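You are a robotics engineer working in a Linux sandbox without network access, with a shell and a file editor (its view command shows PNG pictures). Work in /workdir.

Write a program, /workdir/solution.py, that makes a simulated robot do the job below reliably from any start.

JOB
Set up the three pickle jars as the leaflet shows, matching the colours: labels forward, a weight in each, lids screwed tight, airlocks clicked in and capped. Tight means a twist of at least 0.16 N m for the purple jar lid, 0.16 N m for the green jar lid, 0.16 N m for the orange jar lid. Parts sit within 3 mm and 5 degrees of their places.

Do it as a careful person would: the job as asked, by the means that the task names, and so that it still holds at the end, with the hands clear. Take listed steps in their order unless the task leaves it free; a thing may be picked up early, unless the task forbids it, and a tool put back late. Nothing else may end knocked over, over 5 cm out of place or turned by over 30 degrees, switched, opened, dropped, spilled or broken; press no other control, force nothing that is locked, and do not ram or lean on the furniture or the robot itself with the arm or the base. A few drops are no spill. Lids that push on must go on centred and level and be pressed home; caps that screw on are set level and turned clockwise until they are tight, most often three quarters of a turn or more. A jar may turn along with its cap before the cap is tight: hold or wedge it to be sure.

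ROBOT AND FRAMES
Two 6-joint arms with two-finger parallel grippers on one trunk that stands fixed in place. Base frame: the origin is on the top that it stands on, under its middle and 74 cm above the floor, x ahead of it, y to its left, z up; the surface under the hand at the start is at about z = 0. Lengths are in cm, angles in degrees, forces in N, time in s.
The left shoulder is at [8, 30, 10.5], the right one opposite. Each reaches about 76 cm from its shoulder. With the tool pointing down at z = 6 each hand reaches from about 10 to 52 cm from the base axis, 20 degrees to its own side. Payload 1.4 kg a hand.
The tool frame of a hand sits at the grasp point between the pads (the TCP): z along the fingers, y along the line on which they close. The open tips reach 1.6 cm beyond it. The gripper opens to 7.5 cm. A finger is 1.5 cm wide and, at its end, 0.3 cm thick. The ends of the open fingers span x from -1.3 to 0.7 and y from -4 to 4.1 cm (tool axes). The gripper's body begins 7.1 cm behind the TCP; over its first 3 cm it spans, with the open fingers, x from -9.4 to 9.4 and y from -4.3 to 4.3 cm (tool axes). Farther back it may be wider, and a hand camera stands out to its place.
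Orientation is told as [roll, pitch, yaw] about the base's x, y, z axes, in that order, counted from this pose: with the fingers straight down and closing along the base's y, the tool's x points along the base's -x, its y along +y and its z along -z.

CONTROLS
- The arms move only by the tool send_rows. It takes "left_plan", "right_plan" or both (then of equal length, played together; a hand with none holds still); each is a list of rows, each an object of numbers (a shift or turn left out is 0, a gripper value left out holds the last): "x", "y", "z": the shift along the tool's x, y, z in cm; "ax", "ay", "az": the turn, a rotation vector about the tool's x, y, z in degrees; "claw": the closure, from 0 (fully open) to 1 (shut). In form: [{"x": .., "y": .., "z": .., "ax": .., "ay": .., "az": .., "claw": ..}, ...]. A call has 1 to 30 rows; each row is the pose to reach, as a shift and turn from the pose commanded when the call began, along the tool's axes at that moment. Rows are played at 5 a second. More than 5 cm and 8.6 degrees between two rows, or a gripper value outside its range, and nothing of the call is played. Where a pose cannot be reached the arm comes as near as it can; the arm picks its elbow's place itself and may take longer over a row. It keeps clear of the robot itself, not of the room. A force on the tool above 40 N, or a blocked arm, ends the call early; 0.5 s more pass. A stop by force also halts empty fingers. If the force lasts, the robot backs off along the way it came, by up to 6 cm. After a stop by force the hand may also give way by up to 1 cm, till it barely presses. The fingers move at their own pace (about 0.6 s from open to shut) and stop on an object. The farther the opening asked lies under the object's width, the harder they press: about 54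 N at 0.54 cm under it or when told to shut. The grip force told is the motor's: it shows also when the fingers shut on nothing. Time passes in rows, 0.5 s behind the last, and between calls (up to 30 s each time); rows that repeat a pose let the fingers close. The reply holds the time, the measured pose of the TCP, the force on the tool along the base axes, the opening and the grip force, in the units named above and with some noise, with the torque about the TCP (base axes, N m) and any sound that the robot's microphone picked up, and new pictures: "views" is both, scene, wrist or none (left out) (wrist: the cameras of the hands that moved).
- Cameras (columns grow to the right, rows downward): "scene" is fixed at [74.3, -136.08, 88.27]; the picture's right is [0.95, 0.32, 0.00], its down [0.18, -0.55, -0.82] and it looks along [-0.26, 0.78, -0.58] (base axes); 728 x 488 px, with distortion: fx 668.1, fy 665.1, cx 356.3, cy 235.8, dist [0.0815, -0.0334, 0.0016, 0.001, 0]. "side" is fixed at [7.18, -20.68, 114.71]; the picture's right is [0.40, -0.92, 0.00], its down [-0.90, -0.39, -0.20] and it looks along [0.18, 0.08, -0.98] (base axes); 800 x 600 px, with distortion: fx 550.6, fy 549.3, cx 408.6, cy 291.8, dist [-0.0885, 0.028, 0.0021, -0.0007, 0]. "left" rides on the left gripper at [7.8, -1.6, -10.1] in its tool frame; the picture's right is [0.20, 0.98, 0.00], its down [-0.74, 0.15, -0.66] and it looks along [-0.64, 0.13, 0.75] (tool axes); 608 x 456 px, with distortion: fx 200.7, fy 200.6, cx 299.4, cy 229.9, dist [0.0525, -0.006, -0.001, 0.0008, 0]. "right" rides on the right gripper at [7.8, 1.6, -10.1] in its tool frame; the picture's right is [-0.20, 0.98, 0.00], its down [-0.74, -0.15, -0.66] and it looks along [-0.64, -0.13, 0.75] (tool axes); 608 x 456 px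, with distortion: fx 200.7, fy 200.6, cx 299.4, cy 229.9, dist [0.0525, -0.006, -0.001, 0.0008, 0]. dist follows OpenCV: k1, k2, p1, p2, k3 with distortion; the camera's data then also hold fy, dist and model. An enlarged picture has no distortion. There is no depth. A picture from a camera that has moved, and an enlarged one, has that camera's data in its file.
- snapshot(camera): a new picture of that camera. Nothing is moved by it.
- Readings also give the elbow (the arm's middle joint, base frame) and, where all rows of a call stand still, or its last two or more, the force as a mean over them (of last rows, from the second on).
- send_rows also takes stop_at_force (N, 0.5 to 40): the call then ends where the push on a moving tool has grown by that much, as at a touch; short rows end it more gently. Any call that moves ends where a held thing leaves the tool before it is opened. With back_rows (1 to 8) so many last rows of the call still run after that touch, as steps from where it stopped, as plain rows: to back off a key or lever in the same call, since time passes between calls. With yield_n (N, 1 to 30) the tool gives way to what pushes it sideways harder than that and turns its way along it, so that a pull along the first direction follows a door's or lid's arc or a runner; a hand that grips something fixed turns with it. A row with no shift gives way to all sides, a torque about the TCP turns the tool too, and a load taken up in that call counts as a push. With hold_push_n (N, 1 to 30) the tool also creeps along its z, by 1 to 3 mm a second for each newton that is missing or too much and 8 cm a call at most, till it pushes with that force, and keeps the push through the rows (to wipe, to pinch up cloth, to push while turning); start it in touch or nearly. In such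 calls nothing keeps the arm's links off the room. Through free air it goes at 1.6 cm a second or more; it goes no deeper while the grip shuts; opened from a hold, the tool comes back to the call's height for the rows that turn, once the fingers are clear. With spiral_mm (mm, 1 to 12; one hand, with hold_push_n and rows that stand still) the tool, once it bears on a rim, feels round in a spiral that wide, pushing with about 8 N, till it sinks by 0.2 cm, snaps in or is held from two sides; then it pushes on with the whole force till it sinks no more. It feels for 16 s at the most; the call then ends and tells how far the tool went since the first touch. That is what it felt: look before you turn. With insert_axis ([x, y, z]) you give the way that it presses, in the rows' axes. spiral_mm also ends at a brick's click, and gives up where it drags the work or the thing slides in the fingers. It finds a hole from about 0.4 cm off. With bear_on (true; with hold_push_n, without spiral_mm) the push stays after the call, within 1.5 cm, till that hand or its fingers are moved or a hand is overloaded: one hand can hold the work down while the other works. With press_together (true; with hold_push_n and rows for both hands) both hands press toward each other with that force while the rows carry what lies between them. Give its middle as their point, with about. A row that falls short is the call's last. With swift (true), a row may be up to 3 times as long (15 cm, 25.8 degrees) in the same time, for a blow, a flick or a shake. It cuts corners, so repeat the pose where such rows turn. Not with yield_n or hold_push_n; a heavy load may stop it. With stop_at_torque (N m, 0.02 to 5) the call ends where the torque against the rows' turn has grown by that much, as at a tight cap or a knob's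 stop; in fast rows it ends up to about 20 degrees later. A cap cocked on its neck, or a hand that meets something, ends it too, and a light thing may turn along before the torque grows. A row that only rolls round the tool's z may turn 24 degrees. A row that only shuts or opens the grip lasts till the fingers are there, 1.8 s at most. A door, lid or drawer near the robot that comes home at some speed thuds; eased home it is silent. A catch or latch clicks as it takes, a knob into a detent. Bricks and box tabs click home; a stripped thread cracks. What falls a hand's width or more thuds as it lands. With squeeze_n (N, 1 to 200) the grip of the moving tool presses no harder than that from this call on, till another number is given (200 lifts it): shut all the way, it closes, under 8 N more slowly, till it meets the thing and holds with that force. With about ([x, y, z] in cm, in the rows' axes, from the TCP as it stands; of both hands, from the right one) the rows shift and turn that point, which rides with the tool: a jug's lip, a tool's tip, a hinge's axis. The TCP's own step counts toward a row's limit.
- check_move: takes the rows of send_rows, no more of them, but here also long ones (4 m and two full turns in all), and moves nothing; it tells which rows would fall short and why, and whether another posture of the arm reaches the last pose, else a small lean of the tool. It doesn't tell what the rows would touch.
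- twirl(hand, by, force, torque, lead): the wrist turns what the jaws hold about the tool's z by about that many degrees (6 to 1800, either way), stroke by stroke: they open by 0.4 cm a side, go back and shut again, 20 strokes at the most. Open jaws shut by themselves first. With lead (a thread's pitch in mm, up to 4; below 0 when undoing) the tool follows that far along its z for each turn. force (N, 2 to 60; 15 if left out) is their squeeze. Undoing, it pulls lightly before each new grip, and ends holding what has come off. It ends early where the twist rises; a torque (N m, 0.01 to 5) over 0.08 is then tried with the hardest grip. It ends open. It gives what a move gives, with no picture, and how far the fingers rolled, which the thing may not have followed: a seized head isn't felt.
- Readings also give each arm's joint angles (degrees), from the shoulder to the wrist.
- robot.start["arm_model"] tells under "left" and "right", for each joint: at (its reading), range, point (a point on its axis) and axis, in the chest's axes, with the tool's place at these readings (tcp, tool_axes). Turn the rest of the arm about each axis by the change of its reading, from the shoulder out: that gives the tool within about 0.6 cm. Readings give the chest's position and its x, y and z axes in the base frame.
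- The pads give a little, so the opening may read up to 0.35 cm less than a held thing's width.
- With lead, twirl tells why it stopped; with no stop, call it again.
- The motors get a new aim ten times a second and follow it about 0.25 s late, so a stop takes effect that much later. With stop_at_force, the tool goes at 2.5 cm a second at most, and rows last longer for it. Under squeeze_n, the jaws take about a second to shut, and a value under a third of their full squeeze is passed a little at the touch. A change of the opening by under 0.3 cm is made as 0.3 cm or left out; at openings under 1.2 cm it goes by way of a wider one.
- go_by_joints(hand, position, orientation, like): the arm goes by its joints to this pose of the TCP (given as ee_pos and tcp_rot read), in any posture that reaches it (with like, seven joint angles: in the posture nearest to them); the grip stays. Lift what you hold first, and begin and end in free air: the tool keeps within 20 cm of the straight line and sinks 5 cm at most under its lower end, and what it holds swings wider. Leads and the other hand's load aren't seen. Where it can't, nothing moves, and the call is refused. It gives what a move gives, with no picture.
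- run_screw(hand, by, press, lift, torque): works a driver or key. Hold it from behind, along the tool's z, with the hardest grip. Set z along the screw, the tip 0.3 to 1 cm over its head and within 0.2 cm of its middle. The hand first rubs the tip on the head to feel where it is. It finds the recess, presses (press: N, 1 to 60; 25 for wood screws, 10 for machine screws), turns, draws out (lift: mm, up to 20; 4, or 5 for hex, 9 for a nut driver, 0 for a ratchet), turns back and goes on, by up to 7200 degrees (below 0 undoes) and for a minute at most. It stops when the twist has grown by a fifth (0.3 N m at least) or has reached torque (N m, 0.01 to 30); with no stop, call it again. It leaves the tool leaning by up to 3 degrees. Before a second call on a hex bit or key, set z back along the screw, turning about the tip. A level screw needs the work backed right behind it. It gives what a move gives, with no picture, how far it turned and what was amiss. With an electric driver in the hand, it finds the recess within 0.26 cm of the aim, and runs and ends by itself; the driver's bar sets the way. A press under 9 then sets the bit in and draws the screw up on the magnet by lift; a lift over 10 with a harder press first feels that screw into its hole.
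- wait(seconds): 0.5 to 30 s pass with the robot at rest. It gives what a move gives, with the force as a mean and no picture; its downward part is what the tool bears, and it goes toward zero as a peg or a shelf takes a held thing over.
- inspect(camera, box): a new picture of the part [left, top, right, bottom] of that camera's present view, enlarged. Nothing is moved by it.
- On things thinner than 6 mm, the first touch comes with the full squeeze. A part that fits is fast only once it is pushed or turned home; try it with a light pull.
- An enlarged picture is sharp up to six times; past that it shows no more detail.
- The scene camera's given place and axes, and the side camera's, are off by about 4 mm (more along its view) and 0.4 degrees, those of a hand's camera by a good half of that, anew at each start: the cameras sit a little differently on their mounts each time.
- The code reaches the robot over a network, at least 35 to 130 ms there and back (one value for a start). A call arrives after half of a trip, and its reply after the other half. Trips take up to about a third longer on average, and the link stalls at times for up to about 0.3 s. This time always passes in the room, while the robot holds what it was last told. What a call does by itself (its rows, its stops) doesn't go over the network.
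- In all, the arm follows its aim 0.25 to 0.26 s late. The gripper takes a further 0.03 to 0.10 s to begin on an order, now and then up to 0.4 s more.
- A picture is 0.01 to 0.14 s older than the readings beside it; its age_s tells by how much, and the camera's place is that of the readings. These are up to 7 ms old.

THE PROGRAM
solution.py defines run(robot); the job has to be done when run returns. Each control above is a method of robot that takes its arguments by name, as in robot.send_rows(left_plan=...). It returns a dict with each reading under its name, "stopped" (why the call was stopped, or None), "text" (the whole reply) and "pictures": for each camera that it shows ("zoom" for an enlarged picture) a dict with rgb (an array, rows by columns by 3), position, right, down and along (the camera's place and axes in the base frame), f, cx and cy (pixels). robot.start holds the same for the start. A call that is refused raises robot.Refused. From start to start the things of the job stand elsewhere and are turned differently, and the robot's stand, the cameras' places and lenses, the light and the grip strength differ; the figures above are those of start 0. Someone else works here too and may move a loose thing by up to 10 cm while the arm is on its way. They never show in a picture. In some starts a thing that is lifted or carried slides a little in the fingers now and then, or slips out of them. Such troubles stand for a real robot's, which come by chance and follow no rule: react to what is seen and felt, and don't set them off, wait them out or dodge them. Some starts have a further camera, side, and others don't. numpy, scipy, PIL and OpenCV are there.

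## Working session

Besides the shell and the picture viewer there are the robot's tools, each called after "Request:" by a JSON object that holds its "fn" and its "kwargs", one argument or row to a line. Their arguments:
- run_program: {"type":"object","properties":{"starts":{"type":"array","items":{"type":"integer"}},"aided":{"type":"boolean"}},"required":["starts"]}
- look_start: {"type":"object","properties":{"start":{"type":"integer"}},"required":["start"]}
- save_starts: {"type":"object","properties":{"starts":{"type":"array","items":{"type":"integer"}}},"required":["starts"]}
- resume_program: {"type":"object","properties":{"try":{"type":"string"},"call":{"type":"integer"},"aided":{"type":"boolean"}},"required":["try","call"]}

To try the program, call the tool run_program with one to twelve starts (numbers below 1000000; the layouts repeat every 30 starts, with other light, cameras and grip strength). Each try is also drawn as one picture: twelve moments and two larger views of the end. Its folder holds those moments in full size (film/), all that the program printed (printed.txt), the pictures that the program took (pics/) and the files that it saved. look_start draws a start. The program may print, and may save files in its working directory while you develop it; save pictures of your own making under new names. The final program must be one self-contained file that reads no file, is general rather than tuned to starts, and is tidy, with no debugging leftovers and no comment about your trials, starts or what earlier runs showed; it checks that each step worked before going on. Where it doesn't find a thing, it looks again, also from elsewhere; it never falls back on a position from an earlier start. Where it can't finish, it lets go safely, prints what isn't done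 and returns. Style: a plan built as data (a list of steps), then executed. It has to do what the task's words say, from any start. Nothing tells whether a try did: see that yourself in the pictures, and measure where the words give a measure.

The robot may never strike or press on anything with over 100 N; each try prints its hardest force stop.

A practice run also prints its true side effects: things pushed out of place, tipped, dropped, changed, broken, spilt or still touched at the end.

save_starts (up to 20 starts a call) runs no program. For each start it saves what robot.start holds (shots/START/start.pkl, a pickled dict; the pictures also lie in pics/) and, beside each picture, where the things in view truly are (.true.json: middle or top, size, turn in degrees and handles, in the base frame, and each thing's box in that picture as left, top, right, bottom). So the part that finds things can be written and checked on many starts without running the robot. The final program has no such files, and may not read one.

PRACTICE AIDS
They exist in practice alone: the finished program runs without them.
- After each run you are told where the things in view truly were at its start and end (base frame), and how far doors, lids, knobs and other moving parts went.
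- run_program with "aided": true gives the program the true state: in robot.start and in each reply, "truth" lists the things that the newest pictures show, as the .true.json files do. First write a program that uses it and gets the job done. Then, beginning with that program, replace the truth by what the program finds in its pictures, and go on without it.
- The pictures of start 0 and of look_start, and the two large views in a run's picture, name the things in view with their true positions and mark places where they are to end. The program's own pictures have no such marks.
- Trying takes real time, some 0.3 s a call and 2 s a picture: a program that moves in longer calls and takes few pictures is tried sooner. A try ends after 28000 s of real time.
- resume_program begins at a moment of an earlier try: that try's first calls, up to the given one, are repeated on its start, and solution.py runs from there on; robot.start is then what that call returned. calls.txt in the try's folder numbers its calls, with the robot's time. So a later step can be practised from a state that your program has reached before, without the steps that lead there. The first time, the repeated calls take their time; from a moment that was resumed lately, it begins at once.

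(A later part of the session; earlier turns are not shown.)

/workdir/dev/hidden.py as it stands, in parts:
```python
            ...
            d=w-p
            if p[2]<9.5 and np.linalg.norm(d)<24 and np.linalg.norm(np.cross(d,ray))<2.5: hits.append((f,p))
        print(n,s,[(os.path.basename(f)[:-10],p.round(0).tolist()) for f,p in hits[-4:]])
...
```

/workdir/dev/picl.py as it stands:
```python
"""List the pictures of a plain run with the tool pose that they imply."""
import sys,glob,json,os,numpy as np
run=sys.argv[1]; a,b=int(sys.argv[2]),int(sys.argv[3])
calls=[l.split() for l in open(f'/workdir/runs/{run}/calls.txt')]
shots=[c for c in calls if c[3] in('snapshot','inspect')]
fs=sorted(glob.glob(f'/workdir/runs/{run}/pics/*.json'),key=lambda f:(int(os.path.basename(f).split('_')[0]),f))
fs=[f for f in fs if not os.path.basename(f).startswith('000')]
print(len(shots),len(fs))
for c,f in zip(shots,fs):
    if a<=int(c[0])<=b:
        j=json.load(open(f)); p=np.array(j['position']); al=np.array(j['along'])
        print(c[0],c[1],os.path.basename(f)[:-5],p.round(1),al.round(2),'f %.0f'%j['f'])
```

```bash
cd /workdir/dev; python picl.py 057_start233 840 1010 | grep zoom | head -50; sed -i 's/p\[2\]<9.5/p[2]<15/' hidden.py; python hidden.py 2>&1 | tail -n 10 | cut -c1-220
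```

```text
840 1401.6 885_zoom [ 34.8 -23.8  27.1] [ 0.88  0.01 -0.47] f 819
857 1425.8 902_zoom [ 30.7 -19.8  16. ] [ 0.96 -0.25 -0.13] f 853
859 1431.8 904_zoom [ 36.2 -36.3  16.4] [ 0.69  0.7  -0.15] f 848
863 1437.6 908_zoom [ 40.3 -45.4  16.9] [ 0.15  0.66 -0.74] f 573
866 1440.0 911_zoom [ 40.2 -45.5  16.9] [ 0.15  0.64 -0.75] f 692
871 1447.2 916_zoom [ 40.3 -45.5  15.6] [ 0.15  0.64 -0.75] f 559
874 1456.0 919_zoom [ 31.  -23.1  10. ] [0.63 0.44 0.64] f 546
877 1459.8 922_zoom [ 31.2 -23.2  15.4] [0.63 0.44 0.65] f 324
879 1463.3 924_zoom [ 30.9 -23.    8.7] [0.64 0.44 0.63] f 549
883 1465.9 928_zoom [ 31.  -23.1   8.5] [0.63 0.44 0.64] f 549
895 1476.9 940_zoom [ 30.9 -23.1  11.5] [0.64 0.45 0.63] f 422
897 1483.5 942_zoom [ 28.9 -18.6  28. ] [ 0.82  0.15 -0.55] f 836
912 1507.0 957_zoom [ 23.7 -12.   16.3] [ 0.95 -0.28 -0.15] f 849
914 1514.8 960_zoom [ 31.9 -31.2  16.1] [ 0.52  0.84 -0.16] f 853
918 1522.0 964_zoom [ 23.5 -29.1  18.8] [ 0.07 -0.39 -0.92] f 589
920 1523.6 966_zoom [ 23.4 -29.2  18.8] [ 0.06 -0.37 -0.93] f 721
925 1530.8 971_zoom [ 23.3 -29.1  17.2] [ 0.06 -0.38 -0.92] f 524
927 1537.4 973_zoom [19.5 -8.2 14.6] [ 0.95 -0.06  0.32] f 534
930 1539.4 976_zoom [19.6 -8.1 15.3] [ 0.94 -0.06  0.32] f 672
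933 1542.3 979_zoom [19.7 -8.2 13.2] [ 0.94 -0.07  0.32] f 537
935 1543.4 981_zoom [19.7 -8.2 13.2] [ 0.94 -0.07  0.32] f 712
939 1546.4 985_zoom [19.9 -8.1 13.2] [ 0.94 -0.08  0.33] f 537
948 1555.2 994_zoom [19.9 -8.1 16.2] [ 0.94 -0.07  0.33] f 464
950 1559.7 996_zoom [ 23.2 -15.2  28. ] [ 0.73  0.41 -0.55] f 819
969 1587.9 1015_zoom [16.6 -5.  16.2] [ 0.95 -0.27 -0.15] f 853
971 1595.8 1018_zoom [ 29.1 -25.7  16.5] [ 0.28  0.94 -0.17] f 853
976 1607.4 1023_zoom [ 33.8 -43.7  12. ] [ 0.72 -0.58 -0.39] f 646
978 1608.4 1025_zoom [ 33.8 -43.8  12. ] [ 0.71 -0.58 -0.39] f 878
983 1616.3 1030_zoom [ 33.7 -44.1  10.8] [ 0.72 -0.58 -0.38] f 814
985 1622.2 1032_zoom [ 35.4 -22.8  26.9] [ 0.92 -0.05 -0.38] f 842
987 1622.8 1034_zoom [ 35.5 -22.8  27. ] [ 0.92 -0.05 -0.38] f 755
990 1625.8 1037_zoom [ 35.4 -22.8  25.4] [ 0.92 -0.06 -0.38] f 842
992 1626.4 1039_zoom [ 35.4 -22.8  25.4] [ 0.92 -0.06 -0.38] f 754
993 1626.9 1040_zoom [ 35.4 -22.8  25.4] [ 0.92 -0.06 -0.38] f 842
1002 1638.0 1049_zoom [ 35.6 -22.6  27.3] [ 0.93 -0.06 -0.37] f 897
1006 1645.7 1053_zoom [ 29.7 -46.8  11.9] [ 0.61 -0.69 -0.39] f 657
1007 1646.0 1054_zoom [ 29.7 -46.8  12. ] [ 0.61 -0.69 -0.39] f 897
224 (32, -5) []
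224 (32, -15) []
224 (32, -25) [('909', [24.0, -15.0, 15.0]), ('914', [23.0, -15.0, 13.0])]
228 (33.2, -16.3) [('1014', [20.0, -11.0, 13.0])]
229 (26.1, -2.1) [('897', [13.0, -6.0, 13.0])]
229 (33.2, -9.1) []
230 (33.2, -9.2) [('1135', [20.0, -8.0, 13.0])]
233 (33.2, -9.2) [('981', [20.0, -8.0, 13.0])]
```

```bash
cd /workdir/dev; sed -i "s/p\[2\]<15 and/14<p[2]<19 and -0.3<j['along'][2]<0 and j['f']>780 and/; s/<2.5: hits/<3.5: hits/" hidden.py; python hidden.py 2>&1 | tail -n 10 | cut -c1-220
```

```text
224 (32, -5) [('754', [15.0, -3.0, 16.0]), ('756', [26.0, -21.0, 16.0]), ('816', [15.0, -3.0, 16.0]), ('819', [26.0, -21.0, 16.0])]
224 (32, -15) [('759', [16.0, -9.0, 16.0]), ('761', [26.0, -31.0, 16.0]), ('867', [16.0, -9.0, 16.0]), ('870', [25.0, -33.0, 18.0])]
224 (32, -25) [('764', [19.0, -14.0, 16.0]), ('766', [21.0, -38.0, 16.0]), ('946', [19.0, -14.0, 16.0]), ('949', [21.0, -38.0, 16.0])]
228 (33.2, -16.3) [('853', [17.0, -9.0, 17.0]), ('855', [27.0, -32.0, 16.0]), ('1045', [17.0, -9.0, 17.0]), ('1048', [27.0, -32.0, 16.0])]
229 (26.1, -2.1) [('811', [8.0, -3.0, 17.0]), ('814', [32.0, -17.0, 16.0]), ('925', [8.0, -3.0, 17.0]), ('929', [28.0, -18.0, 16.0])]
229 (33.2, -9.1) [('817', [16.0, -5.0, 16.0]), ('819', [30.0, -25.0, 16.0]), ('982', [16.0, -9.0, 16.0]), ('984', [30.0, -25.0, 16.0])]
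230 (33.2, -9.2) [('954', [16.0, -5.0, 16.0]), ('956', [29.0, -26.0, 17.0]), ('1167', [16.0, -5.0, 17.0]), ('1169', [29.0, -26.0, 16.0])]
233 (33.2, -9.2) [('849', [16.0, -5.0, 16.0]), ('851', [29.0, -26.0, 16.0]), ('1015', [17.0, -5.0, 16.0]), ('1018', [29.0, -26.0, 16.0])]
```

View /tmp/hidden.png

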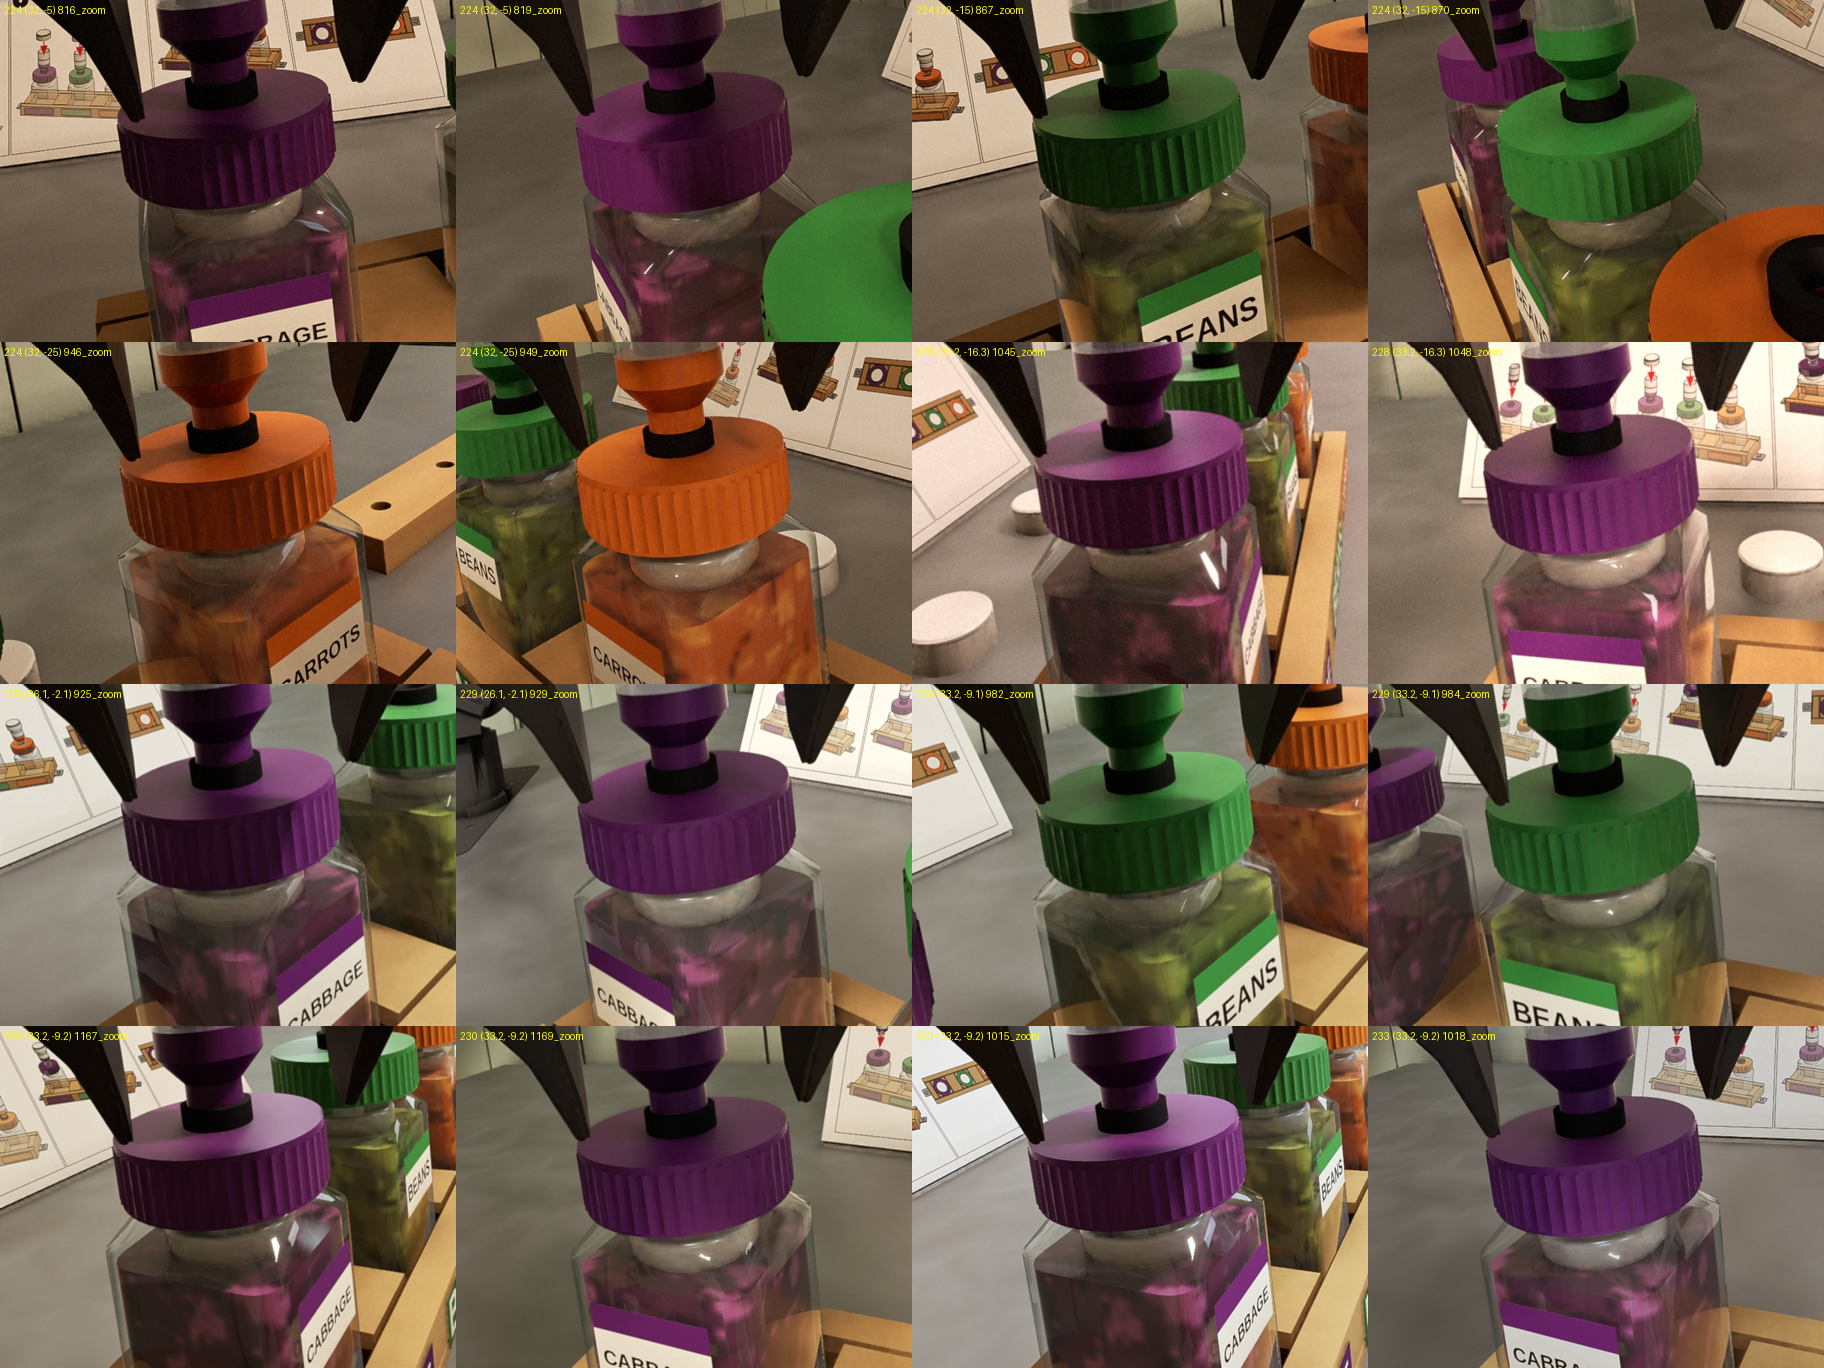

